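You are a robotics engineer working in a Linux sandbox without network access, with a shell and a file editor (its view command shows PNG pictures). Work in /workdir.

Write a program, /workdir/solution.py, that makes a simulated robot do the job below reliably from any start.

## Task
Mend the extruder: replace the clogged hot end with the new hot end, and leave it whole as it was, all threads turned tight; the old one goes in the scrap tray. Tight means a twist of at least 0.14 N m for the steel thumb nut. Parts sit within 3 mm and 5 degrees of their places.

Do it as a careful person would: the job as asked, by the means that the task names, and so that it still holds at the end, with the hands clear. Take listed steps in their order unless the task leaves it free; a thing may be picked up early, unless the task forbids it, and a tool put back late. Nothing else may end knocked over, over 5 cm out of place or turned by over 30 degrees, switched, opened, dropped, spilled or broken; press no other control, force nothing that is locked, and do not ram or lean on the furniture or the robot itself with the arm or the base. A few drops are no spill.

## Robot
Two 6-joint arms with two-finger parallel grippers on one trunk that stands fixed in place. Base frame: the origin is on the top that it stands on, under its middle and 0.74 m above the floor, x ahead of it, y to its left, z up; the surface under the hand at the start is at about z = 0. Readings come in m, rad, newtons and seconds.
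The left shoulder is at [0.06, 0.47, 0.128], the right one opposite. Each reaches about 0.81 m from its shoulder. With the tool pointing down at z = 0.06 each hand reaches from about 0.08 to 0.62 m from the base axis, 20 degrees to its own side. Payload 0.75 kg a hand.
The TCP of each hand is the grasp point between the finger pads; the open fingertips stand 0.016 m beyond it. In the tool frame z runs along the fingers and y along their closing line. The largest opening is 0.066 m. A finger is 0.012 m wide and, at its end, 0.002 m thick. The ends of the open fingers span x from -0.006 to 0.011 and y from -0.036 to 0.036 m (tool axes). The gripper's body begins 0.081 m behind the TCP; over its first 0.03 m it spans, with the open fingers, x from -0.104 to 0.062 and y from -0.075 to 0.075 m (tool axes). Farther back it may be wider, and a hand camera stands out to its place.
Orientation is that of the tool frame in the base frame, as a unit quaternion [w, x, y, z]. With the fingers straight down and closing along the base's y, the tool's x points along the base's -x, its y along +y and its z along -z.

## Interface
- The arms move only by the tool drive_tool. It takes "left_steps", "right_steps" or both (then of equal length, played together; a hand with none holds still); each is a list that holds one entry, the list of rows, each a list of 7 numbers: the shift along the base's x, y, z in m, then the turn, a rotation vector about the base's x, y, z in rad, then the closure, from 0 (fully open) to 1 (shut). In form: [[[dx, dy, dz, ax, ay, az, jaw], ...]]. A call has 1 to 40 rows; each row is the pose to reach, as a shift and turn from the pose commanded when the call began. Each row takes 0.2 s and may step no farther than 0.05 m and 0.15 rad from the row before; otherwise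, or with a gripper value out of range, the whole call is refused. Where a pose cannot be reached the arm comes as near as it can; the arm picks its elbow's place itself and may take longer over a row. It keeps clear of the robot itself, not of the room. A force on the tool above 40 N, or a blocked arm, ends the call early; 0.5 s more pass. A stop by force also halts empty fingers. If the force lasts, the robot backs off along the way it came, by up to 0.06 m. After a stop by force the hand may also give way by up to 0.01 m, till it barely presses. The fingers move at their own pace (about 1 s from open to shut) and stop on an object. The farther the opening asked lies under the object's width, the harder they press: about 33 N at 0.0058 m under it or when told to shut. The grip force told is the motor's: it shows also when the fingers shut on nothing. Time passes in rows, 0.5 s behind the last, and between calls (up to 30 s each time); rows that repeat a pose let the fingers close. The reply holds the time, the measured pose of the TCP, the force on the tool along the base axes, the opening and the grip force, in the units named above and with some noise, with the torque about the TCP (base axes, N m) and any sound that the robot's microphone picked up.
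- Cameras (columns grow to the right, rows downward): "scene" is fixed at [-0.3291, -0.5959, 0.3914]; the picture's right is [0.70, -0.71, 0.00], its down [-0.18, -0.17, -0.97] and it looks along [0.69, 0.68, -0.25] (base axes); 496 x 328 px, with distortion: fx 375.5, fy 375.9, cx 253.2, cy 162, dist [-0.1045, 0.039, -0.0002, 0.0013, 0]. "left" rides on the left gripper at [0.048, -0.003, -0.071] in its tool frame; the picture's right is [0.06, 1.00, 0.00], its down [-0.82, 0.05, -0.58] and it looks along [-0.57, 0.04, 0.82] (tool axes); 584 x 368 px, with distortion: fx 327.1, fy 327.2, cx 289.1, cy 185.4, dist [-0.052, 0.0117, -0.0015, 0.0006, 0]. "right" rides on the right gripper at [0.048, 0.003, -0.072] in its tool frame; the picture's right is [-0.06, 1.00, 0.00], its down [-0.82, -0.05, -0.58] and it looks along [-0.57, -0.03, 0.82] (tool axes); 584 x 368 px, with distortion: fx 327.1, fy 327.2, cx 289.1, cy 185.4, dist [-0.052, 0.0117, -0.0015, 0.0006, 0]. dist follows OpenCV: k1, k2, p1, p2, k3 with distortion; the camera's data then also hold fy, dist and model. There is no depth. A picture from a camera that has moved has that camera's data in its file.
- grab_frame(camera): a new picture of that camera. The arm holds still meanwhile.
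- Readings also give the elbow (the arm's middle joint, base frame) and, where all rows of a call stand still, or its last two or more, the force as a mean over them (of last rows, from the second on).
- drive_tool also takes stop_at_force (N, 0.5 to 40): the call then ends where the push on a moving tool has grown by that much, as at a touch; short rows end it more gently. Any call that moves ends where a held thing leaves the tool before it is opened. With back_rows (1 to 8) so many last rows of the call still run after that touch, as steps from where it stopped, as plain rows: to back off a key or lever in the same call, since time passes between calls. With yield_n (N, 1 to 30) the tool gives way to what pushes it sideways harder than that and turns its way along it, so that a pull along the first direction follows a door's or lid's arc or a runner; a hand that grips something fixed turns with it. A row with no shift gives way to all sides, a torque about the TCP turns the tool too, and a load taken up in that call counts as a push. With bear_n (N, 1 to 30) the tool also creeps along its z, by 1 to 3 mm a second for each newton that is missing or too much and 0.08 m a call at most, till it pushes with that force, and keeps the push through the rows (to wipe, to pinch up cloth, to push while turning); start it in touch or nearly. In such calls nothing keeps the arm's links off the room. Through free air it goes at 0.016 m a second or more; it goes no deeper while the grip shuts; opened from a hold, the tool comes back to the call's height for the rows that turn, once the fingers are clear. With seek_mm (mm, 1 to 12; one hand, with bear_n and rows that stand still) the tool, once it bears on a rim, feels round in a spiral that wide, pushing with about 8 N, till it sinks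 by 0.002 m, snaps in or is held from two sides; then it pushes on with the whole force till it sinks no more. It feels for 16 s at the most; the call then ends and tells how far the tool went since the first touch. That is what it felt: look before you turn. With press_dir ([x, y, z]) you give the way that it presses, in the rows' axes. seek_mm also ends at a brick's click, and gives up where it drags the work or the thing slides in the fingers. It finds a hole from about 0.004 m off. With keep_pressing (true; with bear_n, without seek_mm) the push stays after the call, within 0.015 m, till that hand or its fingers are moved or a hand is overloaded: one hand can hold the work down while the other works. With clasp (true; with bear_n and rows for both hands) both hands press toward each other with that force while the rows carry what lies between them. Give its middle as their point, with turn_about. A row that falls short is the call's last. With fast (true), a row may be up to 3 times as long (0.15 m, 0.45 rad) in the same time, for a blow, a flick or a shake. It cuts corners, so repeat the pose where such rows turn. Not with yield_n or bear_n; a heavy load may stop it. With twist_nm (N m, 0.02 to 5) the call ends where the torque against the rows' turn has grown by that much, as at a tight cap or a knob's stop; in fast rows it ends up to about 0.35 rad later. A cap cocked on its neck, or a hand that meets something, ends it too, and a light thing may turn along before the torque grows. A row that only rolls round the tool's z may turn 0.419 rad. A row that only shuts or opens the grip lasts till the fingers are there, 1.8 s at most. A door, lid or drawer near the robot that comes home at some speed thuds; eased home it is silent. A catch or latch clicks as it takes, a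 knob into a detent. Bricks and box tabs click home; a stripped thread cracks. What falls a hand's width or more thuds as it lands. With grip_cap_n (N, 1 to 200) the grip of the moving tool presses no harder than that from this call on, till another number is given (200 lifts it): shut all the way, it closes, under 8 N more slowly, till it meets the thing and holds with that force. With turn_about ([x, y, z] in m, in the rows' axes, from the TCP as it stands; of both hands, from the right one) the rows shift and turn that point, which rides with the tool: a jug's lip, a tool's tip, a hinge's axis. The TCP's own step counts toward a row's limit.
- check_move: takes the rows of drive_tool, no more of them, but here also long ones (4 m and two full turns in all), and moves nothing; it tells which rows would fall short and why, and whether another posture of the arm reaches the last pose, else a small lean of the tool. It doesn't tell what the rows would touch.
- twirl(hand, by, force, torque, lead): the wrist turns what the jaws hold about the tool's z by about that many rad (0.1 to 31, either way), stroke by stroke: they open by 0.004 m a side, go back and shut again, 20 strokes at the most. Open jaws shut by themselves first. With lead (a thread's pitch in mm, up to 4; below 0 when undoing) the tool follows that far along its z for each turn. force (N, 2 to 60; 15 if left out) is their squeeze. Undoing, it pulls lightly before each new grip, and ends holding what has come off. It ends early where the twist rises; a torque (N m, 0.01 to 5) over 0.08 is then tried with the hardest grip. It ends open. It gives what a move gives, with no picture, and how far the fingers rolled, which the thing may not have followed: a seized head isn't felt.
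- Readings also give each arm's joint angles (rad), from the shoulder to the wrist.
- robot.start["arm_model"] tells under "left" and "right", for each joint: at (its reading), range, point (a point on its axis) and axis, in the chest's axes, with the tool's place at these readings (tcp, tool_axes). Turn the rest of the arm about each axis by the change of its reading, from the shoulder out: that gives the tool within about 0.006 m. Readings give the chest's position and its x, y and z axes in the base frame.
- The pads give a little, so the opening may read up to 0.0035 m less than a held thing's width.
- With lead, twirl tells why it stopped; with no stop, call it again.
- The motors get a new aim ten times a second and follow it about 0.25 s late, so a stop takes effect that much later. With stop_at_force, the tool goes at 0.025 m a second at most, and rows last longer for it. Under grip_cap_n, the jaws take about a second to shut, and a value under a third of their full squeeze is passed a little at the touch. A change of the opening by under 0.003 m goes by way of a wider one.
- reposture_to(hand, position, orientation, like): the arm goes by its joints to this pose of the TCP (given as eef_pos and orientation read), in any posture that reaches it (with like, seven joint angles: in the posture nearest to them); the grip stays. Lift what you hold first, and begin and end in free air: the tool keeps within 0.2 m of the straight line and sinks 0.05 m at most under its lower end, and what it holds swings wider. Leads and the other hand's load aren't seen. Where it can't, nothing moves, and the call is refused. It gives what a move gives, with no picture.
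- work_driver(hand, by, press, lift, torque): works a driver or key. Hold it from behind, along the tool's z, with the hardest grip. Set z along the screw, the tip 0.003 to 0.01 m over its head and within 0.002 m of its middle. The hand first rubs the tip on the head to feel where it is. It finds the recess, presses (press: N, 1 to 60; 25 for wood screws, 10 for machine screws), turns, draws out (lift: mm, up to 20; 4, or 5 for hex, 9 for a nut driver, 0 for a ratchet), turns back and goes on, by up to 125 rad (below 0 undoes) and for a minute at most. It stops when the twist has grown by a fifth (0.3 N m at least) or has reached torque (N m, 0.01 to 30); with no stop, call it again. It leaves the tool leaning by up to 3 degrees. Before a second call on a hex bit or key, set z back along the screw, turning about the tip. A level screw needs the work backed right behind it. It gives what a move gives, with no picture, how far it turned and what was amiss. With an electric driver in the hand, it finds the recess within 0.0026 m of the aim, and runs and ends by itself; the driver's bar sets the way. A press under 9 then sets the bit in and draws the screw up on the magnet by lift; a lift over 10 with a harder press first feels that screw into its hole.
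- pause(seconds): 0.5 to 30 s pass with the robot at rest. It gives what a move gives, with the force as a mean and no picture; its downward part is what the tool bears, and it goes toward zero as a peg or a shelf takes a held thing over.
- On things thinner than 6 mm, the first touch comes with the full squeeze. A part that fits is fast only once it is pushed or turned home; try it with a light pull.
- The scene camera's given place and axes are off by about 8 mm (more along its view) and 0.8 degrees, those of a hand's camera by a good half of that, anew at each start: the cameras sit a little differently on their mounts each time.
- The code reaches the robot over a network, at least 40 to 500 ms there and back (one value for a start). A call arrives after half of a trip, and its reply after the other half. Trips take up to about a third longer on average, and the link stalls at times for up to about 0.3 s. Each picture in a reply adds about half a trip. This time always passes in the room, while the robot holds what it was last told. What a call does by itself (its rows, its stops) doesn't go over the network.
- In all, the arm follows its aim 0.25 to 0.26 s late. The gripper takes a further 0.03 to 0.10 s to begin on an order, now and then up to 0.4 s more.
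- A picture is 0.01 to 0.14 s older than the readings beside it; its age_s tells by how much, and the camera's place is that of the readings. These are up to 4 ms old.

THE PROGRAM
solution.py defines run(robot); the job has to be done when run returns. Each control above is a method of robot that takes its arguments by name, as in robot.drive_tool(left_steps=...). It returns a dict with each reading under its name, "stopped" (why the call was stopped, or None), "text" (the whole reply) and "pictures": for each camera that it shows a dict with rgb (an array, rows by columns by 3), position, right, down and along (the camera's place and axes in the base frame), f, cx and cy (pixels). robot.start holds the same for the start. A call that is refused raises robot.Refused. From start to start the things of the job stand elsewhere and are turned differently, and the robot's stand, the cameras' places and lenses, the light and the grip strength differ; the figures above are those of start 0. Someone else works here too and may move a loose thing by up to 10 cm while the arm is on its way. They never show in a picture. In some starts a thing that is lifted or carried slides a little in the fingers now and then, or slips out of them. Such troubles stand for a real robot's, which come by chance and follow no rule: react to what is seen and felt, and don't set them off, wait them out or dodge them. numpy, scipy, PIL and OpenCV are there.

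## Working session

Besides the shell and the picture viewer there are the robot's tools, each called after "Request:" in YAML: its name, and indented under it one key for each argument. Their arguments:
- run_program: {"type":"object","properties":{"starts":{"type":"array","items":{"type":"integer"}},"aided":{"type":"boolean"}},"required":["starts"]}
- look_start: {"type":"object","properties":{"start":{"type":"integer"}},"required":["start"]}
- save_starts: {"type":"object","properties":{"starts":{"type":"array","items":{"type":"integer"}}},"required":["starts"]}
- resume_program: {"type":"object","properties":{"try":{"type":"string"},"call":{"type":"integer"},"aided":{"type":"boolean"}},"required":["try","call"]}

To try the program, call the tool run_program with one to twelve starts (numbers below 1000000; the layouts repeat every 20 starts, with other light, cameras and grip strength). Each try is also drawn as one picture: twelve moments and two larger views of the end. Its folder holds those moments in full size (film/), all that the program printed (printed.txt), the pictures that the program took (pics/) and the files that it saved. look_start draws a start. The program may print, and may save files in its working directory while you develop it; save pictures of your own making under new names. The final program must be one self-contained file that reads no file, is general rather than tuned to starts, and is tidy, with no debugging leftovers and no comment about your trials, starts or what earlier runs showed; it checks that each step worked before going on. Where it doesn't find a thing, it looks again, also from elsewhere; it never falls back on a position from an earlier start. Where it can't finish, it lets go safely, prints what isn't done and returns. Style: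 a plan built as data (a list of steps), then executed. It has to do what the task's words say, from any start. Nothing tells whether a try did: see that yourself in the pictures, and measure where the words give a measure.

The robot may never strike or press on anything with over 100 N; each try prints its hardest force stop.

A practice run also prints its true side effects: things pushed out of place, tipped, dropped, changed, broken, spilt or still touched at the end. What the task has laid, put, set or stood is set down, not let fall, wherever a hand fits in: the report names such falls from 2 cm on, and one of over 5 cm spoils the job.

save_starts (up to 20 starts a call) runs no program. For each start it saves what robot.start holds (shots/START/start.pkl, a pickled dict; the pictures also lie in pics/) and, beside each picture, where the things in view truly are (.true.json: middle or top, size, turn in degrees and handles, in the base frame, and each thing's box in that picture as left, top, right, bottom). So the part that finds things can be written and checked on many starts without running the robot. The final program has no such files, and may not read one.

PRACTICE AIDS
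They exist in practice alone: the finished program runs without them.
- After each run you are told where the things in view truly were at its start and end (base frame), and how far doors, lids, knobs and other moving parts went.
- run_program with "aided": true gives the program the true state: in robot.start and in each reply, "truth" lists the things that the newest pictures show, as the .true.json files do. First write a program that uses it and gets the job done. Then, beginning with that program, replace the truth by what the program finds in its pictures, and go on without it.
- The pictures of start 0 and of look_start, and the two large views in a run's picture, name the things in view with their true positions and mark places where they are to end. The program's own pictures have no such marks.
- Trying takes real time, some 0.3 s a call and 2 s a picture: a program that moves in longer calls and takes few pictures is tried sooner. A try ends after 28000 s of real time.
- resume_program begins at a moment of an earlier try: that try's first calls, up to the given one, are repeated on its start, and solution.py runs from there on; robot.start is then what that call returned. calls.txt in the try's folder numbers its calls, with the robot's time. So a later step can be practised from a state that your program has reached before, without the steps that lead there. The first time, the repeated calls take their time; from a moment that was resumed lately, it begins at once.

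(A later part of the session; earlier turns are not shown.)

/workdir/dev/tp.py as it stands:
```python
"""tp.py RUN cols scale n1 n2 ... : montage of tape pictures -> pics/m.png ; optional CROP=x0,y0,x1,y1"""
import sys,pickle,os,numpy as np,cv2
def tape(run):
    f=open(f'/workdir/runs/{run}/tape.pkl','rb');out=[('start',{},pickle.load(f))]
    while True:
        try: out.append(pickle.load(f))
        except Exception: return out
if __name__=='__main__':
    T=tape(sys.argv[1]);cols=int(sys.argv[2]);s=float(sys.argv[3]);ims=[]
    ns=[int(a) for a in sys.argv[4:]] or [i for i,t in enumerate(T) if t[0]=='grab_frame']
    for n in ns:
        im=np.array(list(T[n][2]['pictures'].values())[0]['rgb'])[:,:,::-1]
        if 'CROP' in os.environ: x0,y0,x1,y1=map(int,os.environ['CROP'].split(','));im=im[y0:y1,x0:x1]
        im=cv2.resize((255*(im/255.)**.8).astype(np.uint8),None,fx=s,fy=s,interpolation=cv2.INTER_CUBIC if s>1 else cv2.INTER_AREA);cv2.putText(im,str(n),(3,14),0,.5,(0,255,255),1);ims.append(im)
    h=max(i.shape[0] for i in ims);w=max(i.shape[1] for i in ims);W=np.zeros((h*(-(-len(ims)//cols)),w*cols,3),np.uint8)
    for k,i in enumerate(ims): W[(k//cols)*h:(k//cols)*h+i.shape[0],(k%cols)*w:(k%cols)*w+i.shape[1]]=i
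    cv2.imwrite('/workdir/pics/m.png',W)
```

```bash
cd /workdir && sed -n 492,567p runs/033_start54/log.txt | grep -v "settle\|creep" | cut -c1-170 | tail -42; echo ......; sed -n 862,1145p runs/033_start54/log.txt | grep -v "settle\|creep\| #.*drive" | cut -c1-190
```

```text
 #250 584s drive r 4  F [0.1, 1.5, 0.0] Tz 0.03 w 0.0653 0.1  
 #251 585s drive r 4  F [-0.8, -0.2, -0.3] Tz 0.02 w 0.0653 0.0  
 #252 586s drive r 4  F [0.4, 1.6, -1.0] Tz 0.01 w 0.0653 0.1  
 #253 588s drive r 4  F [-0.7, 0.1, -1.3] Tz -0.02 w 0.0653 0.1  
 #254 590s drive r 4  F [-0.8, -4.2, -2.6] Tz -0.07 w 0.0653 0.1  
 #255 591s drive r 4  F [0.2, -0.2, -2.7] Tz -0.04 w 0.0653 0.0  
 #256 593s drive r 4  F [-1.2, -3.7, -1.8] Tz -0.05 w 0.0653 0.1  
 #257 594s drive r 4  F [0.2, 1.5, 0.1] Tz 0.02 w 0.0653 0.1  
 #258 596s drive r 2  F [-0.1, 0.4, -0.2] Tz -0.02 w 0.0535 32.8  
 #259 597s drive r 4  F [-0.4, -2.0, -2.2] Tz 0.0 w 0.0535 33.2  
 #260 599s drive r 4  F [-0.3, -2.8, -1.8] Tz -0.06 w 0.0535 33.1  
 #261 600s drive r 4  F [0.9, 5.1, 0.6] Tz 0.01 w 0.0535 33.0  
 #262 602s drive r 4  F [1.0, 5.4, 0.1] Tz -0.03 w 0.0535 32.9  
 #263 603s drive r 4  F [1.0, 3.8, -0.7] Tz 0.04 w 0.0535 33.1  
 #264 605s drive r 4  F [1.0, 4.7, 0.5] Tz -0.02 w 0.0535 32.9  
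 #265 606s drive r 4  F [0.9, 3.9, 0.0] Tz -0.02 w 0.0535 33.1  
 #266 608s drive r 4  F [2.0, 5.9, 1.4] Tz 0.01 w 0.0535 32.5  
 #267 609s drive r 4  F [0.5, 1.1, -2.0] Tz -0.03 w 0.0535 32.9  
 #268 pic right
match clamp plate 268 [-0.33  0.13  0.45 -0.1  -0.32 -0.02] sd [0.14 0.04 0.09 0.4  0.1  0.06] share 0.72 209 alike 0.87
match clamp plate 268 [-0.32  0.13  0.45 -0.1   6.67 -0.03] sd [0.14 0.04 0.09 0.4  0.1  0.06] share 0.72 208 alike 0.87
match clamp plate 268 [-0.33  0.13  0.45 -0.11 -7.32 -0.02] sd [0.14 0.04 0.09 0.39 0.1  0.06] share 0.72 209 alike 0.87
in hand clamp plate [-0.15 -0.    0.05 -0.16  0.04  0.07]
travel right [ 242.   -238.78   37.05] (29, np.float64(0.162))
 #269 619s drive r 32  F [1.8, 0.6, -0.4] Tz 0.06 w 0.0535 32.8  
 #270 pic right
match clamp plate 270 [ 0.08  0.01 -0.07 -0.1   0.02 -0.  ] sd [0.13 0.03 0.08 0.33 0.09 0.05] share 0.90 261 alike 0.99
match clamp plate 270 [ 0.08  0.01 -0.07 -0.1   7.02 -0.01] sd [0.13 0.03 0.08 0.34 0.09 0.05] share 0.90 261 alike 0.99
match clamp plate 270 [ 0.07  0.01 -0.07 -0.08 -6.97  0.  ] sd [0.13 0.03 0.08 0.33 0.09 0.05] share 0.90 261 alike 0.99
in hand clamp plate [-0.06  0.02 -0.02 -0.25  0.06  0.07]
 #271 623s drive r 5  F [-1.3, 0.0, -2.7] Tz -0.05 w 0.0535 32.8  
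 #272 624s drive r 4  F [-0.2, 0.0, -2.9] Tz -0.01 w 0.0535 32.7  
 #273 626s drive r 4  F [1.8, -0.4, -0.2] Tz 0.01 w 0.0535 32.9  
 #274 627s drive r 4  F [-3.0, -1.4, 9.5] Tz 0.0 w 0.0535 32.7  
set down clamp plate height -0.0
 #275 628s drive r 1  F [4.1, 1.4, 2.2] Tz -0.01 w 0.0535 33.3  
 #276 630s drive r 2  F [4.3, 1.0, -1.3] Tz 0.07 w 0.066 0.0  
 #277 632s drive r 9  F [3.8, 2.9, 0.5] Tz 0.04 w 0.066 0.1  
 #278 pic right
match clamp plate 278 [-0.26 -0.05  0.07 -0.24  0.99 -0.12] sd [0.17 0.1  0.21 0.57 0.39 0.09] share 0.93 232 alike 1.00
match clamp plate 278 [-0.71 -0.32  0.1   0.06  0.61 -0.1 ] sd [0.34 0.21 0.2  0.6  0.47 0.09] share 0.82 204 alike 1.00
===== lay the clogged hot end in the scrap tray 278
......
===== put on the clamp plate 406
off seat clamp plate [ 242.28 -239.22  -79.54   -0.27    0.09  -59.6 ]
best grip clamp plate right [ 242.51 -237.9    19.45   47.13 -173.47    0.19] 1
travel right [ 242.67 -237.76   64.45] (33, np.float64(0.214))
 #408 pic right
match clamp plate 408 [-4.19  7.11  0.32  0.05  0.02  0.13] sd [3.36 2.01 1.49 1.99 1.99 0.68] share 0.18 46 alike 0.03
match clamp plate 408 [-2.73  5.36  0.24 -0.08  0.23 -3.39] sd [3.61 2.15 1.49 2.   1.99 1.99] share 0.03 7 alike 0.01
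guess clamp plate 408 0.47 [ 196.41 -190.59   -0.      0.      0.    120.  ]
match clamp plate 408 [ 0.83 -1.41  0.36  0.23  0.02  0.49] sd [8.32 4.91 1.41 2.36 1.62 0.65] share 0.52 97 alike 0.80
match clamp plate 408 [ 0.   -0.    0.    0.01 -0.01 -0.01] sd [3.45 2.04 0.88 1.51 1.17 0.6 ] share 0.52 97 alike 0.80
match clamp plate 408 [ 0.   -0.    0.   -0.01  0.03  0.03] sd [3.45 2.05 0.87 1.5  1.16 0.59] share 0.53 100 alike 0.75
best grip clamp plate right [ 195.57 -193.05   21.95  -42.71  156.76    7.09] 1
travel right [ 183.63 -200.28   64.73] (4, np.float64(0.066))
 #410 pic right
match clamp plate 410 [ 0.08 -0.09 -0.28 -0.02  0.04 -0.07] sd [3.35 1.97 0.22 1.74 1.12 0.14] share 0.48 110 alike 0.64
match clamp plate 410 [ 0.07 -0.09 -0.28 -0.02  0.04 -0.07] sd [3.35 1.97 0.22 1.74 1.12 0.14] share 0.49 110 alike 0.74
 #428 pic right
match clamp plate 428 [ 0.06 -0.52  0.18  0.36 -0.01  0.16] sd [1.9  0.28 0.64 1.83 0.27 0.61] share 0.47 95 alike 0.75
match clamp plate 428 [ 0.05 -0.51  0.17  0.37  6.95  0.18] sd [1.9  0.28 0.64 1.83 0.27 0.61] share 0.47 95 alike 0.75
match clamp plate 428 [ 2.38 -0.89  0.91  3.92  5.87  4.36] sd [1.78 0.62 1.5  0.47 1.4  0.53] share 0.45 106 alike 0.97
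in hand clamp plate [ 1.13  0.02  1.29  0.2   0.35 -0.11]
travel right [ 180.11 -221.42   41.16] (18, np.float64(0.066))
 #430 pic right
match clamp plate 430 [-0.01 -0.01 -0.05 -0.   -0.03 -0.04] sd [1.9  0.28 0.64 1.82 0.24 0.61] share 0.41 107 alike 0.69
match clamp plate 430 [-0.02 -0.01 -0.06 -0.    6.93 -0.04] sd [1.9  0.28 0.64 1.82 0.24 0.61] share 0.41 107 alike 0.69
match clamp plate 430 [ 2.84 -0.89  1.81  3.52  4.87  3.79] sd [1.53 0.25 1.04 0.4  0.54 0.29] share 0.46 108 alike 0.91
in hand clamp plate [ 5.63 -1.03  2.21  3.47 12.23  3.88]
set down clamp plate height -2.4
 #439 pic right
match clamp plate 439 [ 3.21  0.23  2.39  0.04 -0.3   5.81] sd [0.44 3.98 0.23 0.5  1.98 0.15] share 0.50 105 alike 0.72
match clamp plate 439 [ 3.21  0.22  2.39  0.06 -0.3   5.81] sd [0.44 3.98 0.23 0.5  1.98 0.15] share 0.49 103 alike 0.85
best grip clamp plate right [ 185.42 -216.24   19.22 -132.88  119.41   -1.06] 2
travel right [ 184.32 -216.66   64.2 ] (7, np.float64(0.064))
 #441 pic right
match clamp plate 441 [-0.28 -0.03 -0.    0.12  0.01 -0.07] sd [0.42 3.98 0.21 0.61 1.99 0.13] share 0.48 125 alike 0.62
match clamp plate 441 [-0.28 -0.03  0.    0.11  0.01 -0.07] sd [0.42 3.98 0.21 0.6  1.99 0.13] share 0.49 126 alike 0.73
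best grip clamp plate right [ 185.67 -221.26   19.18  119.99  133.35    2.22] 2
travel right [ 184.58 -221.77   64.17] (27, np.float64(0.064))
 #443 pic right
match clamp plate 443 [ 0.16 -0.58 -0.2  -0.44  0.04  0.1 ] sd [0.22 2.   0.21 0.46 1.89 0.09] share 0.66 166 alike 0.97
match clamp plate 443 [ 0.17 -0.67 -0.19 -0.42  0.03  0.11] sd [0.21 1.95 0.21 0.46 1.87 0.09] share 0.66 166 alike 0.93
 #458 pic right
match clamp plate 458 [-0.34  0.2  -0.06 -0.05  0.22  0.14] sd [1.53 0.07 0.1  1.76 0.17 0.06] share 0.58 167 alike 0.96
match clamp plate 458 [-0.37  0.2  -0.06 -0.04  7.21  0.14] sd [1.51 0.07 0.1  1.74 0.17 0.06] share 0.58 169 alike 0.96
match clamp plate 458 [-0.34  0.2  -0.06 -0.07 -6.76  0.15] sd [1.56 0.07 0.1  1.77 0.17 0.06] share 0.58 168 alike 0.96
in hand clamp plate [-0.14 -0.04 -0.08 -0.01  0.3  -0.24]
travel right [ -2.04   2.26 184.24] (23, np.float64(0.184))
 #461 pic right
stand right [0. 0. 0. 0. 0. 0.] sd [1.64 1.64 1.64 0.8  0.78 0.76] 0.0 0
match clamp plate 461 [-0.16 -0.04  0.1   0.11  0.05 -0.01] sd [1.73 0.08 0.16 1.85 0.32 0.11] share 0.40 115 alike 0.84
match clamp plate 461 [-0.37  0.04 -0.12 -0.02  6.5  -0.19] sd [1.65 0.12 0.27 1.77 0.63 0.22] share 0.41 113 alike 0.83
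match clamp plate 461 [-0.14 -0.05  0.12  0.07 -6.89  0.01] sd [1.75 0.09 0.16 1.87 0.33 0.12] share 0.40 114 alike 0.84
match clamp plate 461 [-0.7  -0.04  0.1   0.09  0.04 -0.01] sd [3.1  0.08 0.17 1.95 0.34 0.12] share 0.40 113 alike 0.83
match clamp plate 461 [-0.04  0.02  0.01  0.42 -0.    0.  ] sd [0.98 0.15 0.16 4.06 0.34 0.12] share 0.40 113 alike 0.83
match clamp plate 461 [-3.25  1.14 -3.38 -0.74  1.85 -3.75] sd [2.51 0.09 0.31 0.64 1.41 0.57] share 0.45 136 alike 0.74
match clamp plate 461 [-0.03  0.02 -0.05 -0.13  0.07 -0.01] sd [0.99 0.1  0.28 0.54 0.68 0.3 ] share 0.45 134 alike 0.74
match clamp plate 461 [-0.18 -0.74  2.12  0.36 -6.72  1.78] sd [3.63 0.35 1.05 1.98 2.21 0.77] share 0.32 88 alike 0.84
match clamp plate 461 [-0.07  0.11 -0.31  0.02 -1.81 -0.63] sd [0.98 0.28 0.73 3.95 1.42 0.44] share 0.33 94 alike 0.84
match clamp plate 461 [ 0.9   0.75 -2.46 -0.88 12.06 -5.46] sd [2.56 0.18 0.4  0.91 2.04 0.9 ] share 0.43 131 alike 0.78
match clamp plate 461 [-0.    0.04 -0.14 -0.52  0.16 -0.11] sd [0.98 0.11 0.3  0.6  0.85 0.4 ] share 0.43 132 alike 0.77
match clamp plate 461 [-3.32 -0.13  0.51  2.47 -6.29  6.23] sd [0.62 0.52 1.52 1.82 0.89 0.77] share 0.28 73 alike 0.81
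match clamp plate 461 [ 0.08 -0.01  0.05  0.18  5.6   1.91] sd [0.98 0.29 0.81 2.16 1.06 1.03] share 0.27 66 alike 0.82
match clamp plate 461 [-1.63  2.19  3.29  1.12  1.34 -1.3 ] sd [2.53 0.96 2.29 1.64 3.82 1.7 ] share 0.02 4 alike 0.60
match clamp plate 461 [ 0.27 -0.01  0.3   2.56  8.89 -2.83] sd [0.84 0.48 0.91 3.4  1.87 2.08] share 0.05 15 alike 0.71
match clamp plate 461 [-1.05 -0.   -0.91  0.04 -1.5  -0.05] sd [3.1  1.45 3.07 1.97 1.74 1.89] share 0.03 6 alike 0.68
match clamp plate 461 [-0.    0.   -0.   -0.   -0.03  0.08] sd [0.99 0.5  0.98 4.51 1.26 4.05] share 0.03 6 alike 0.68
match clamp plate 461 [-0.61  0.07 -1.03  0.13  0.07 -0.07] sd [3.44 1.23 2.   1.56 3.98 1.88] share 0.01 3 alike 0.75
match clamp plate 461 [ -0.24  -0.02  -0.07  13.51  -9.25 -10.72] sd [0.83 0.24 0.74 0.85 1.18 1.68] share 0.31 92 alike 0.78
match clamp plate 461 [ 1.46 -0.03  0.25 -0.   -1.42 -0.32] sd [2.42 1.06 1.71 1.49 2.79 0.25] share 0.23 66 alike 0.77
match clamp plate 461 [-0.   -0.    0.01  0.01 -0.    0.  ] sd [0.92 0.49 0.82 1.3  1.02 0.22] share 0.23 66 alike 0.77
travel right [ 181.94 -218.84   36.93] (20, np.float64(0.176))
 #463 pic right
match clamp plate 463 [-0.38 -0.03  0.02 -0.05  0.12  0.02] sd [1.57 0.07 0.1  1.78 0.17 0.06] share 0.58 168 alike 0.97
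match clamp plate 463 [-0.38 -0.03  0.02 -0.03  7.1   0.02] sd [1.56 0.07 0.1  1.77 0.17 0.06] share 0.58 169 alike 0.97
match clamp plate 463 [-0.34 -0.03  0.02 -0.05 -6.87  0.03] sd [1.61 0.07 0.1  1.8  0.17 0.06] share 0.58 168 alike 0.97
in hand clamp plate [-0.51 -0.07 -0.06 -0.06  0.42 -0.21]
set down clamp plate height -0.6
 #471 pic right
match clamp plate 471 [ 0.96  0.53  0.21 -0.34  0.54  0.08] sd [2.34 1.38 0.22 1.7  1.05 0.09] share 0.67 167 alike 0.98
match clamp plate 471 [ 0.9   0.5   0.21 -0.34  0.54  0.08] sd [2.13 1.25 0.22 1.69 1.04 0.09] share 0.68 167 alike 0.96
TROUBLE put_on the clamp plate doesn't lie right in the fingers
off seat clamp plate [ 184.92 -216.57  -79.97    0.39    0.12  -59.57]
best grip clamp plate right [ 185.05 -215.43   19.04  -47.19  173.51    0.53] 1
travel right [ 184.98 -215.72   64.04] (1, np.float64(0.064))
 #474 pic right
match clamp plate 474 [ 0.72  0.46  0.31 -0.05  0.02 -0.06] sd [2.67 1.57 0.19 1.72 1.05 0.08] share 0.67 174 alike 0.98
match clamp plate 474 [ 0.84  0.53  0.31 -0.    0.06 -0.06] sd [1.6  0.94 0.19 1.6  0.99 0.08] share 0.67 173 alike 0.96
 #494 pic right
match clamp plate 494 [-0.35 -0.69  0.22  0.06  0.14 -0.11] sd [1.54 0.08 0.09 1.84 0.16 0.05] share 0.60 175 alike 0.98
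match clamp plate 494 [-0.38 -0.68  0.22  0.07  7.12 -0.1 ] sd [1.52 0.08 0.09 1.82 0.16 0.05] share 0.60 175 alike 0.98
match clamp plate 494 [-0.32 -0.69  0.22  0.05 -6.84 -0.11] sd [1.58 0.08 0.09 1.86 0.16 0.06] share 0.60 174 alike 0.98
in hand clamp plate [ 0.08  0.03  0.37 -0.18  0.12 -0.19]
travel right [ -2.02   2.54 184.25] (20, np.float64(0.184))
 #496 pic right
stand right [0. 0. 0. 0. 0. 0.] sd [1.64 1.64 1.65 0.8  0.78 0.76] 0.0 0
match clamp plate 496 [-0.21  0.    0.07  0.03 -0.07 -0.04] sd [1.8  0.09 0.14 1.9  0.26 0.09] share 0.45 129 alike 0.86
match clamp plate 496 [-0.24  0.01  0.05  0.04  6.88 -0.05] sd [1.75 0.09 0.14 1.87 0.26 0.09] share 0.45 129 alike 0.86
match clamp plate 496 [-0.18 -0.01  0.09  0.02 -7.01 -0.03] sd [1.85 0.09 0.14 1.93 0.27 0.09] share 0.45 129 alike 0.86
in hand clamp plate [-0.14  0.03  0.44 -0.15  0.05 -0.23]
 #498 pic right
stand right [0. 0. 0. 0. 0. 0.] sd [1.65 1.67 1.65 0.8  0.78 0.76] 0.0 0
match clamp plate 498 [-0.2  -0.01 -0.01  0.04  0.11  0.  ] sd [1.8  0.09 0.14 1.9  0.26 0.09] share 0.44 125 alike 0.85
match clamp plate 498 [-0.23 -0.01 -0.03  0.06  7.07 -0.  ] sd [1.76 0.09 0.14 1.88 0.27 0.09] share 0.43 125 alike 0.85
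match clamp plate 498 [-0.17 -0.02  0.    0.03 -6.85  0.01] sd [1.85 0.09 0.14 1.92 0.26 0.09] share 0.44 125 alike 0.86
match clamp plate 498 [-0.55 -0.01 -0.01  0.08  0.12  0.  ] sd [3.31 0.09 0.14 1.97 0.26 0.09] share 0.44 127 alike 0.84
match clamp plate 498 [-0.03  0.02  0.01  0.42 -0.01 -0.  ] sd [0.99 0.18 0.14 4.16 0.26 0.09] share 0.44 125 alike 0.84
match clamp plate 498 [-3.25  1.06 -3.45 -1.7   3.19 -3.43] sd [3.05 0.09 0.31 0.69 1.73 0.69] share 0.46 137 alike 0.81
match clamp plate 498 [-0.03  0.01 -0.03 -0.21  0.03 -0.03] sd [0.99 0.08 0.22 0.49 0.63 0.27] share 0.46 138 alike 0.81
match clamp plate 498 [-0.3  -0.67  1.91  0.39 -6.57  1.8 ] sd [3.4  0.32 0.97 1.97 1.99 0.68] share 0.33 91 alike 0.86
match clamp plate 498 [-0.07  0.13 -0.38 -0.06 -2.41 -0.82] sd [0.98 0.29 0.71 3.86 1.31 0.4 ] share 0.35 99 alike 0.86
match clamp plate 498 [ 1.92  2.16  4.01 -0.45  4.12 -0.69] sd [1.95 0.43 1.62 0.94 3.18 1.45] share 0.17 49 alike 0.82
match clamp plate 498 [ 0.01  0.02  0.08 -0.51  8.86  1.84] sd [0.98 0.4  0.95 3.64 2.18 1.03] share 0.08 22 alike 0.83
match clamp plate 498 [-0.32  0.07 -0.17  2.07 -8.27  5.61] sd [3.35 0.91 2.66 1.91 2.55 0.94] share 0.29 74 alike 0.83
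match clamp plate 498 [-0.38  0.03 -0.03  0.51  3.77  1.11] sd [0.36 0.25 0.78 3.61 0.7  1.47] share 0.30 76 alike 0.82
match clamp plate 498 [ 0.13  2.71  3.17  0.76  1.96 -1.07] sd [1.88 0.44 1.49 1.88 3.78 1.83] share 0.02 6 alike 0.64
match clamp plate 498 [ 0.1   0.05  0.22  0.78  8.62 -2.03] sd [0.96 0.35 0.89 3.75 2.42 2.34] share 0.04 11 alike 0.74
match clamp plate 498 [ 2.55 -2.1   5.14 -0.71 -4.4  -1.71] sd [0.87 1.07 1.96 1.76 0.74 1.7 ] share 0.03 8 alike 0.84
match clamp plate 498 [ 0.1   0.22  0.38  5.66 -1.2  11.77] sd [0.93 0.36 0.87 1.83 0.87 1.37] share 0.20 44 alike 0.91
match clamp plate 498 [ 1.62  0.19 -1.39  0.03  1.47  0.07] sd [1.95 0.68 1.21 1.36 3.27 1.6 ] share 0.03 7 alike 0.74
match clamp plate 498 [ 0.01  0.19  0.32 12.1   3.55 -8.13] sd [0.62 0.3  0.77 2.32 1.22 2.71] share 0.35 88 alike 0.80
match clamp plate 498 [ 1.82 -0.    0.18  0.02 -1.64 -0.24] sd [2.66 1.5  3.89 1.99 2.97 0.41] share 0.16 40 alike 0.78
match clamp plate 498 [ 0.   -0.    0.   -0.    0.    0.01] sd [0.99 0.5  1.   4.94 1.11 0.6 ] share 0.16 41 alike 0.78
in hand clamp plate [-4.24  1.34 -3.14 -2.39 -8.73 -3.49]
TROUBLE put_on the clamp plate has swung in the fingers
off seat clamp plate [-1.37  2.29 56.8   9.29  2.34  3.37]
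travel right [ -1.36   0.63 186.4 ] (3, np.float64(0.186))
 #504 pic right
stand right [0. 0. 0. 0. 0. 0.] sd [1.63 1.66 1.66 0.8  0.78 0.76] 0.0 0
match clamp plate 504 [-0.1   0.03  0.03 -0.04  0.1   0.07] sd [1.78 0.08 0.24 0.55 1.05 0.42] share 0.46 137 alike 0.87
match clamp plate 504 [ 0.78 -0.07  0.31 -0.26  6.25 -0.28] sd [1.46 0.09 0.25 0.54 0.94 0.39] share 0.46 137 alike 0.85
match clamp plate 504 [-0.34 -0.94  2.81 -0.37  1.89  3.07] sd [1.71 0.04 0.17 1.82 0.16 0.05] share 0.59 167 alike 0.94
in hand clamp plate [-4.31  0.2   0.3  -2.98  0.07 -0.22]
TROUBLE put_on the clamp plate has swung in the fingers
```

```bash
cd /workdir && python dev/tp.py 033_start54 3 0.8 278 408 410 428 430 439 443 458 461 471 496 498 && grep -n "clamp plate" runs/033_start54/printed.txt | head -3
```

```text
1:trouble 471 put_on the clamp plate doesn't lie right in the fingers
2:trouble 498 put_on the clamp plate has swung in the fingers
3:trouble 504 put_on the clamp plate has swung in the fingers
```

View /workdir/pics/m.png

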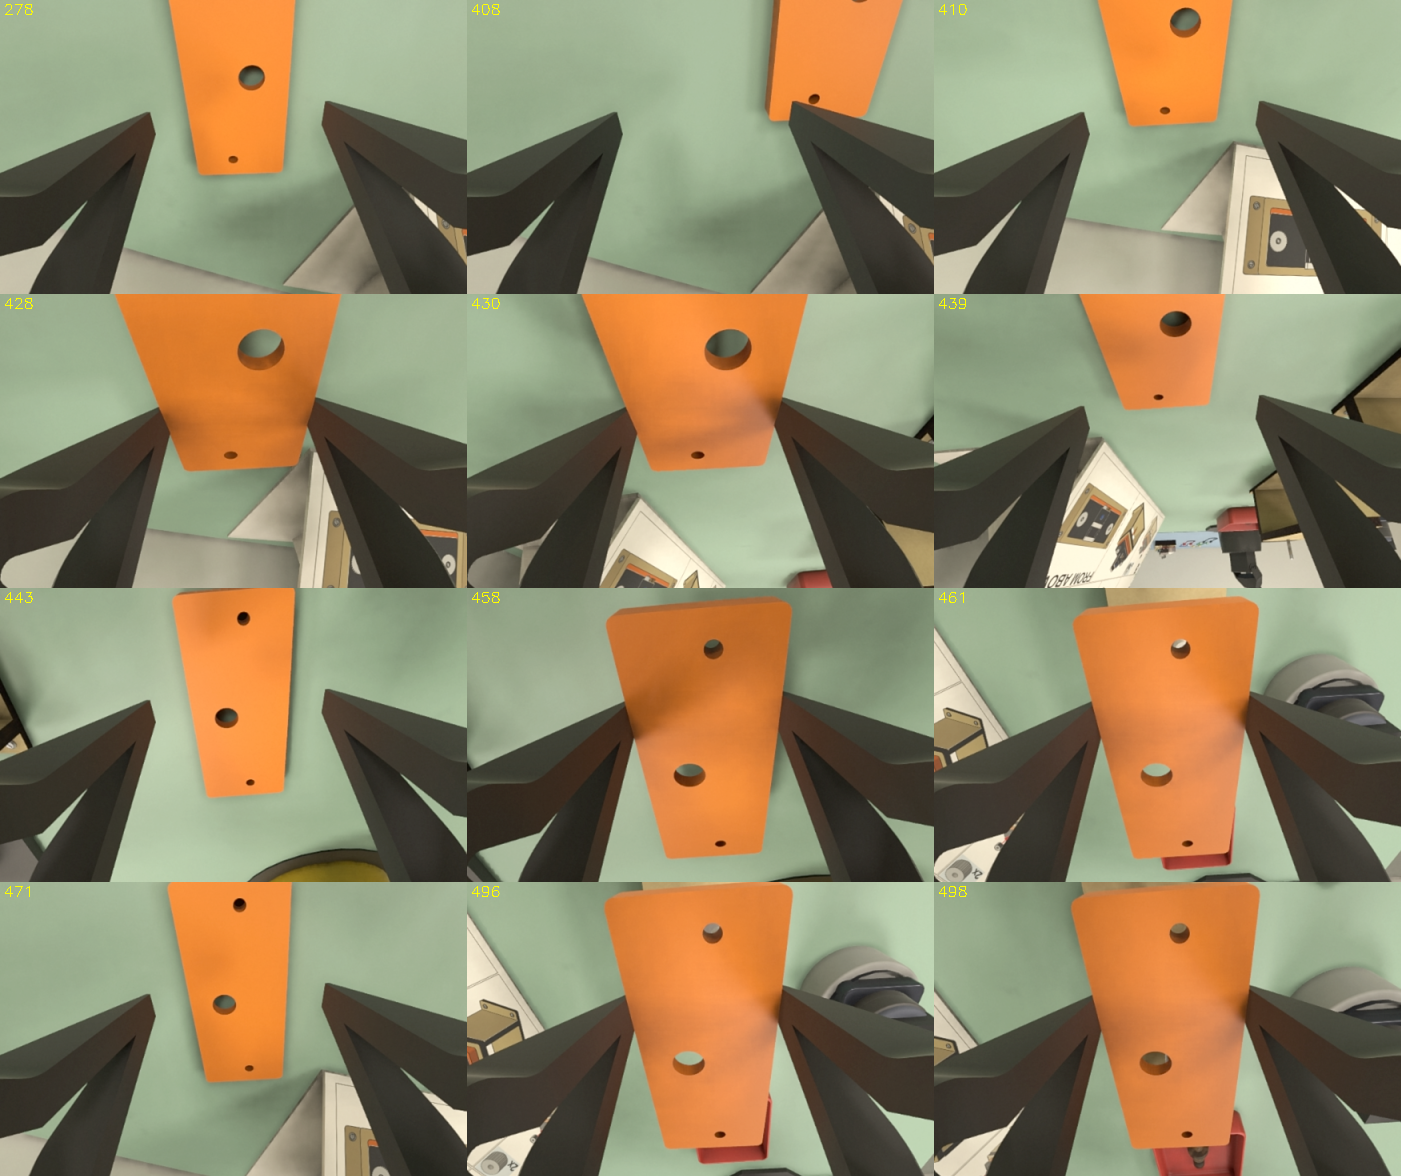

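```bash
cd /workdir && for s in 51 52 55; do echo "--- $s"; awk '/===== lay/,/===== put in/' runs/033_start$s/log.txt | grep -v "   settle" | awk '/in hand/{f=1} f' | cut -c1-160 | grep -v "match clogged" | head -60; done
```

```text
--- 51
in hand clogged hot end [ 0.01  0.02 -0.52 -0.18 -0.98  0.28]
travel left [-44.38 253.04  80.37] (32, np.float64(0.192))
 #306 669s drive l 40  F [4.8, -5.0, 0.0] Tz 0.16 w 0.0105 33.0  
 #307 674s drive l 19  F [-0.4, -0.1, -3.4] Tz 0.11 w 0.0105 33.1  
 #308 pic left
match tray 308 [-0.15  0.01 -0.49 -0.16 -0.31 -0.06] sd [0.52 3.98 0.68 0.27 1.77 0.11] share 1.00 155 alike 0.57
guess tray 308 0.37 [-56.59 238.76   0.    -0.    -0.   -90.  ]
match tray 308 [ 1.36 -0.15 -1.15 -0.06 -0.45 -5.73] sd [ 1.42 13.21  1.08  0.35  2.78  0.11] share 0.99 146 alike 0.56
guess tray 308 0.35 [-56.59 238.76   0.     0.     0.   -75.  ]
match tray 308 [  0.6   -0.92  -1.83  -1.05  -0.76 -19.83] sd [ 1.13 13.17  1.23  0.4   2.75  0.23] share 0.84 121 alike 0.68
travel left [-53.68 268.9   78.57] (11, np.float64(0.129))
 #309 680s drive l 14  F [0.8, -1.8, -3.2] Tz 0.09 w 0.0105 32.8  
 #310 pic left
match tray 310 [ 0.85  1.87  0.77  1.19  0.53 -0.73] sd [0.07 0.39 0.19 0.24 0.54 0.11] share 0.95 144 alike 0.56
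guess tray 310 0.36 [-56.79 250.31   0.     0.     0.   -30.  ]
match tray 310 [-1.49  0.87 -0.07  0.09  0.04 -0.52] sd [ 7.33 11.51  2.38  2.9   2.94  4.96] share 0.03 5 alike 0.58
guess tray 310 0.36 [-56.79 250.31   0.    -0.    -0.   -90.  ]
match tray 310 [ 1.92 -5.5  -0.08 -0.11 -1.81 -5.58] sd [0.08 0.96 0.26 0.25 0.53 0.11] share 0.97 153 alike 0.55
TROUBLE scrap the tray is not where it was
 #311 683s drive l 1  F [2.3, -1.2, -3.2] Tz 0.1 w 0.0105 33.0  
 #312 684s drive l 4  F [1.7, 0.8, -0.3] Tz -0.04 w 0.0105 33.2  
   creep [ 0.58  0.42 -2.18  0.42  0.35  0.28]
 #313 686s drive l 4  F [-0.7, 1.1, -2.2] Tz -0.01 w 0.0105 32.8  
   creep [ 1.07  0.77 -2.15  0.3   0.17  0.52]
 #314 687s drive l 4  F [0.8, 0.6, 1.7] Tz -0.07 w 0.0105 32.7  
   creep [ 1.24  2.45 -3.31  0.59  0.51  0.29]
 #315 688s drive l 4  F [-1.6, 1.2, -0.2] Tz -0.06 w 0.0105 32.8  
   creep [ 1.2   1.11 -1.98  0.47  0.34  0.52]
travel left [-53.68 268.9   78.57] (8, np.float64(0.129))
 #316 698s drive l 11  F [-0.1, 0.9, -2.3] Tz 0.0 w 0.0105 32.8  
 #317 pic left
match tray 317 [ 0.64  1.15  0.91  1.14 -0.09 -0.93] sd [0.07 0.34 0.17 0.25 0.56 0.12] share 0.93 137 alike 0.53
guess tray 317 0.38 [-56.16 250.34   0.    -0.    -0.   -90.  ]
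match tray 317 [ 1.14 -6.94 -0.53 -0.07 -1.4  -5.78] sd [0.07 0.27 0.18 0.22 0.51 0.11] share 0.95 147 alike 0.54
guess tray 317 0.35 [-56.16 250.34   0.     0.     0.   -75.  ]
match tray 317 [  0.84 -10.75  -0.77   0.14  -0.96 -20.76] sd [0.07 0.53 0.2  0.25 0.58 0.12] share 0.95 142 alike 0.54
TROUBLE scrap the tray is not where it was
 #318 701s drive l 1  F [-0.8, 1.0, -1.1] Tz 0.03 w 0.0105 33.4  
 #319 702s drive l 4  F [0.3, 0.0, 0.6] Tz -0.03 w 0.0105 33.1  
   creep [-0.13  1.42 -2.49  0.55  0.45  0.51]
 #320 704s drive l 4  F [-0.9, 0.9, -0.3] Tz 0.06 w 0.0105 33.0  
   creep [-0.86  1.64 -2.25  0.38  0.27 -0.04]
 #321 705s drive l 4  F [-0.4, 0.8, 0.0] Tz 0.02 w 0.0105 33.2  
   creep [ 0.31  1.69 -1.52  0.4   0.17  0.37]
 #322 707s drive l 4  F [0.4, -0.9, 0.3] Tz -0.05 w 0.0107 33.1  
   creep [-0.22  2.6  -1.58  0.47  0.34  0.52]
travel left [-53.68 268.9   78.57] (8, np.float64(0.129))
 #323 718s drive l 11  F [-0.6, -0.5, -2.8] Tz 0.07 w 0.0107 33.0  
 #324 pic left
match tray 324 [ 0.59  0.31  0.91  1.08  0.23 -0.88] sd [0.09 1.36 0.3  0.26 0.76 0.12] share 0.89 133 alike 0.63
travel left [-42.86 271.53  48.11] (11, np.float64(0.123))
 #325 724s drive l 15  F [-1.1, 0.4, -4.4] Tz 0.08 w 0.0107 32.9  
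 #326 pic left
 #327 730s drive l 5  F [-0.5, 0.5, -2.6] Tz 0.12 w 0.0107 33.5  
 #328 731s drive l 4  F [0.4, -1.5, -3.4] Tz 0.05 w 0.0107 32.9  
   creep [-0.03 -0.4   0.95  0.09  0.08 -0.29]
 #329 732s drive l 4  F [-2.1, 0.5, 2.3] Tz 0.08 w 0.0107 33.0  
   creep [-0.5   0.94 -1.73  0.45  0.36 -0.16]
 #330 734s drive l 4  F [0.5, 0.0, 5.1] Tz -0.01 w 0.0107 32.7  
   creep [-1.56  0.77 -3.89  0.59  0.59 -0.46]
--- 52
in hand clogged hot end [-0.24  0.1   0.29 -0.04 -0.35  0.26]
travel left [-33.61 210.93  80.7 ] (29, np.float64(0.231))
 #307 662s drive l 40  F [1.4, 0.5, 3.0] Tz -0.1 w 0.0105 32.5  
 #308 663s drive l 5  F [3.0, -1.4, -4.0] Tz 0.08 w 0.0105 33.1  
 #309 pic left
match tray 309 [ 0.11 -0.03 -0.01  0.04 -0.02 -0.04] sd [1.06 3.88 0.16 0.54 1.92 0.15] share 0.99 121 alike 0.73
travel left [-33.5  210.89  48.7 ] (10, np.float64(0.124))
 #310 668s drive l 13  F [0.7, -0.3, -3.7] Tz 0.05 w 0.0105 32.8  
 #311 pic left
 #312 673s drive l 5  F [-1.0, 0.9, -3.3] Tz 0.07 w 0.0105 32.7  
 #313 674s drive l 4  F [0.8, -0.9, -3.8] Tz 0.0 w 0.0105 32.9  
   creep [-0.16 -0.   -0.38  0.02  0.1  -0.06]
 #314 676s drive l 4  F [-0.4, 0.4, 2.3] Tz 0.02 w 0.0107 32.8  
   creep [-1.54  1.53 -2.32  0.39  0.48 -0.2 ]
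 #315 677s drive l 4  F [-2.3, 2.2, 5.9] Tz 0.02 w 0.0107 32.9  
   creep [-2.39  1.64 -4.41  0.58  0.36 -0.45]
 #316 678s drive l 4  F [3.4, -2.5, 1.3] Tz 0.03 w 0.0107 33.4  
   creep [-4.49  2.02 -3.57  0.59  0.62 -0.55]
 #317 680s drive l 4  F [-0.7, 0.8, 8.5] Tz 0.05 w 0.0107 33.0  
   creep [-4.74  2.69 -5.26  0.86  0.81 -0.48]
set down clogged hot end height -7.3
 #318 681s drive l 1  F [-1.5, 0.0, -1.3] Tz 0.06 w 0.0107 32.9  
 #319 682s drive l 2  F [-0.9, 0.1, -2.5] Tz 0.06 w 0.0208 0.1  
 #320 684s drive l 9  F [-1.5, 1.2, 0.4] Tz -0.08 w 0.0208 0.1  
 #321 686s drive l 2  F [-0.6, 0.2, 0.6] Tz -0.02 w 0.0658 0.0  
 #322 pic left
guess clogged hot end 322 0.72 [-32.1  184.73  16.83 -73.85 -56.67 -84.21]
guess clogged hot end 322 0.56 [-31.01 184.28  16.83 -83.7  -48.33 -95.45]
travel left [-33.37 219.73 150.73] (12, np.float64(0.151))
 #323 692s drive l 15  F [0.6, -1.0, -1.5] Tz 0.02 w 0.0658 0.0  
 #324 pic left
stand left [-0.09  0.06  0.51  0.02 -0.11 -0.01] sd [0.22 0.56 0.54 0.36 0.27 0.23] 0.81 210
guess clogged hot end 324 0.65 [-35.18 176.53  16.83 -73.85 -56.67 -84.21]
===== put in the new hot end 324
--- 55
in hand clogged hot end [-1.72 -0.17  0.88  0.24  0.74  0.17]
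travel left [ 57.12 236.22  81.2 ] (34, np.float64(0.184))
 #328 692s drive l 40  F [4.9, -4.1, 0.1] Tz 0.12 w 0.0106 33.4  
 #329 696s drive l 17  F [-0.1, 0.5, -2.9] Tz 0.05 w 0.0108 32.6  
 #330 pic left
match tray 330 [-0.34  0.11  0.27 -1.29  0.43 -0.1 ] sd [1.36 3.79 0.14 0.69 1.88 0.16] share 1.00 119 alike 0.77
travel left [ 56.92 236.63  49.09] (10, np.float64(0.124))
 #331 702s drive l 13  F [0.1, 1.1, -1.6] Tz -0.01 w 0.0108 33.0  
 #332 pic left
 #333 707s drive l 5  F [-2.2, 1.8, -1.0] Tz 0.11 w 0.0108 33.2  
 #334 708s drive l 4  F [-1.1, 1.5, -1.7] Tz 0.05 w 0.0108 32.5  
   creep [-0.1   0.07  1.38 -0.06 -0.28  0.03]
 #335 709s drive l 4  F [2.2, -0.6, 0.9] Tz -0.04 w 0.0108 32.6  
   creep [-1.61  1.07 -1.79  0.19  0.14 -0.36]
 #336 711s drive l 4  F [1.6, -0.1, 4.7] Tz -0.08 w 0.0108 33.0  
   creep [-1.8   1.74 -4.37  0.51  0.1  -0.48]
 #337 712s drive l 4  F [-0.7, 1.2, 3.8] Tz 0.12 w 0.0108 32.6  
   creep [-2.97  0.58 -4.08  0.84  0.29 -0.63]
 #338 714s drive l 4  F [0.3, 0.0, 7.4] Tz -0.04 w 0.0108 32.8  
   creep [-3.1   0.65 -4.18  0.73  0.25 -0.75]
 #339 715s drive l 4  F [-3.2, 3.8, 11.8] Tz 0.03 w 0.0108 33.1  
   creep [-3.4   1.3  -7.85  0.97  0.16 -0.77]
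set down clogged hot end height -8.3
 #340 716s drive l 1  F [-2.3, 1.6, -0.1] Tz 0.03 w 0.0108 33.3  
 #341 717s drive l 2  F [-2.6, 1.8, -0.4] Tz 0.06 w 0.0207 0.1  
 #342 720s drive l 9  F [0.0, -0.8, -1.0] Tz -0.03 w 0.0207 0.0  
 #343 721s drive l 2  F [1.9, -1.7, -0.8] Tz -0.06 w 0.066 0.0  
 #344 pic left
guess clogged hot end 344 0.7 [ 21.69 207.83  17.5   63.73 -63.73  72.67]
guess clogged hot end 344 0.65 [ 24.22 234.32  17.5  -73.85 -56.67 -84.21]
travel left [ 58.96 199.25 162.2 ] (11, np.float64(0.162))
 #345 729s drive l 21  F [0.7, -1.6, -0.4] Tz 0.01 w 0.066 0.0  
 #346 pic left
stand left [0. 0. 0. 0. 0. 0.] sd [1.96 1.82 1.89 0.84 0.81 0.79] 0.0 0
guess clogged hot end 346 0.5 [ 17.43 211.54  17.52 -83.7  -48.33 -95.45]
guess clogged hot end 346 0.49 [  2.19 174.76  17.52  53.39 -69.58  60.88]
travel left [ 51.96 250.45 154.54] (12, np.float64(0.157))
 #347 736s drive l 27  F [1.7, -2.0, 1.1] Tz -0.06 w 0.066 0.2  
 #348 pic left
stand left [ 0.59 -0.52  0.17 -0.03 -0.1  -0.01] sd [0.31 0.69 0.54 0.27 0.22 0.22] 0.77 177
guess clogged hot end 348 0.77 [ 15.64 210.24  17.44 -63.73 -63.73 -72.67]
guess clogged hot end 348 0.73 [ 15.31 224.96  17.44 -63.73 -63.73 -72.67]
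travel left [-121.34   78.57  285.  ] (18, np.float64(0.285))
 #349 744s drive l 21  F [-1.0, 2.4, -2.1] Tz 0.02 w 0.066 0.1  
 #350 pic left
guess clogged hot end 350 0.31 [  7.7  151.73  17.54  53.39 -69.58  60.88]
guess clogged hot end 350 0.26 [  7.7  220.58  17.54 -53.39 -69.58 -60.88]
travel left [-138.51  298.81  285.  ] (12, np.float64(0.306))
 #351 749s drive l 15  F [-0.1, 1.2, -0.9] Tz 0.0 w 0.066 0.1  
 #352 pic left
guess clogged hot end 352 0.44 [ 13.51 224.21  17.58 -53.39 -69.58 -60.88]
guess clogged hot end 352 0.44 [ 10.67 169.82  17.58  53.39 -69.58  60.88]
guess clogged hot end 352 0.34 [ 12.12 207.82  26.49  83.7  -48.33  95.45]
guess clogged hot end 352 0.31 [  3.53 204.26  26.49  73.85 -56.67  84.21]
travel left [ -8.52 297.14 285.  ] (7, np.float64(0.288))
 #353 753s drive l 10  F [-0.7, 0.7, -1.0] Tz -0.01 w 0.066 0.0  
 #354 pic left
guess clogged hot end 354 0.64 [ 17.59 218.58  17.51 -63.73 -63.73 -72.67]
===== put in the new hot end 354
```

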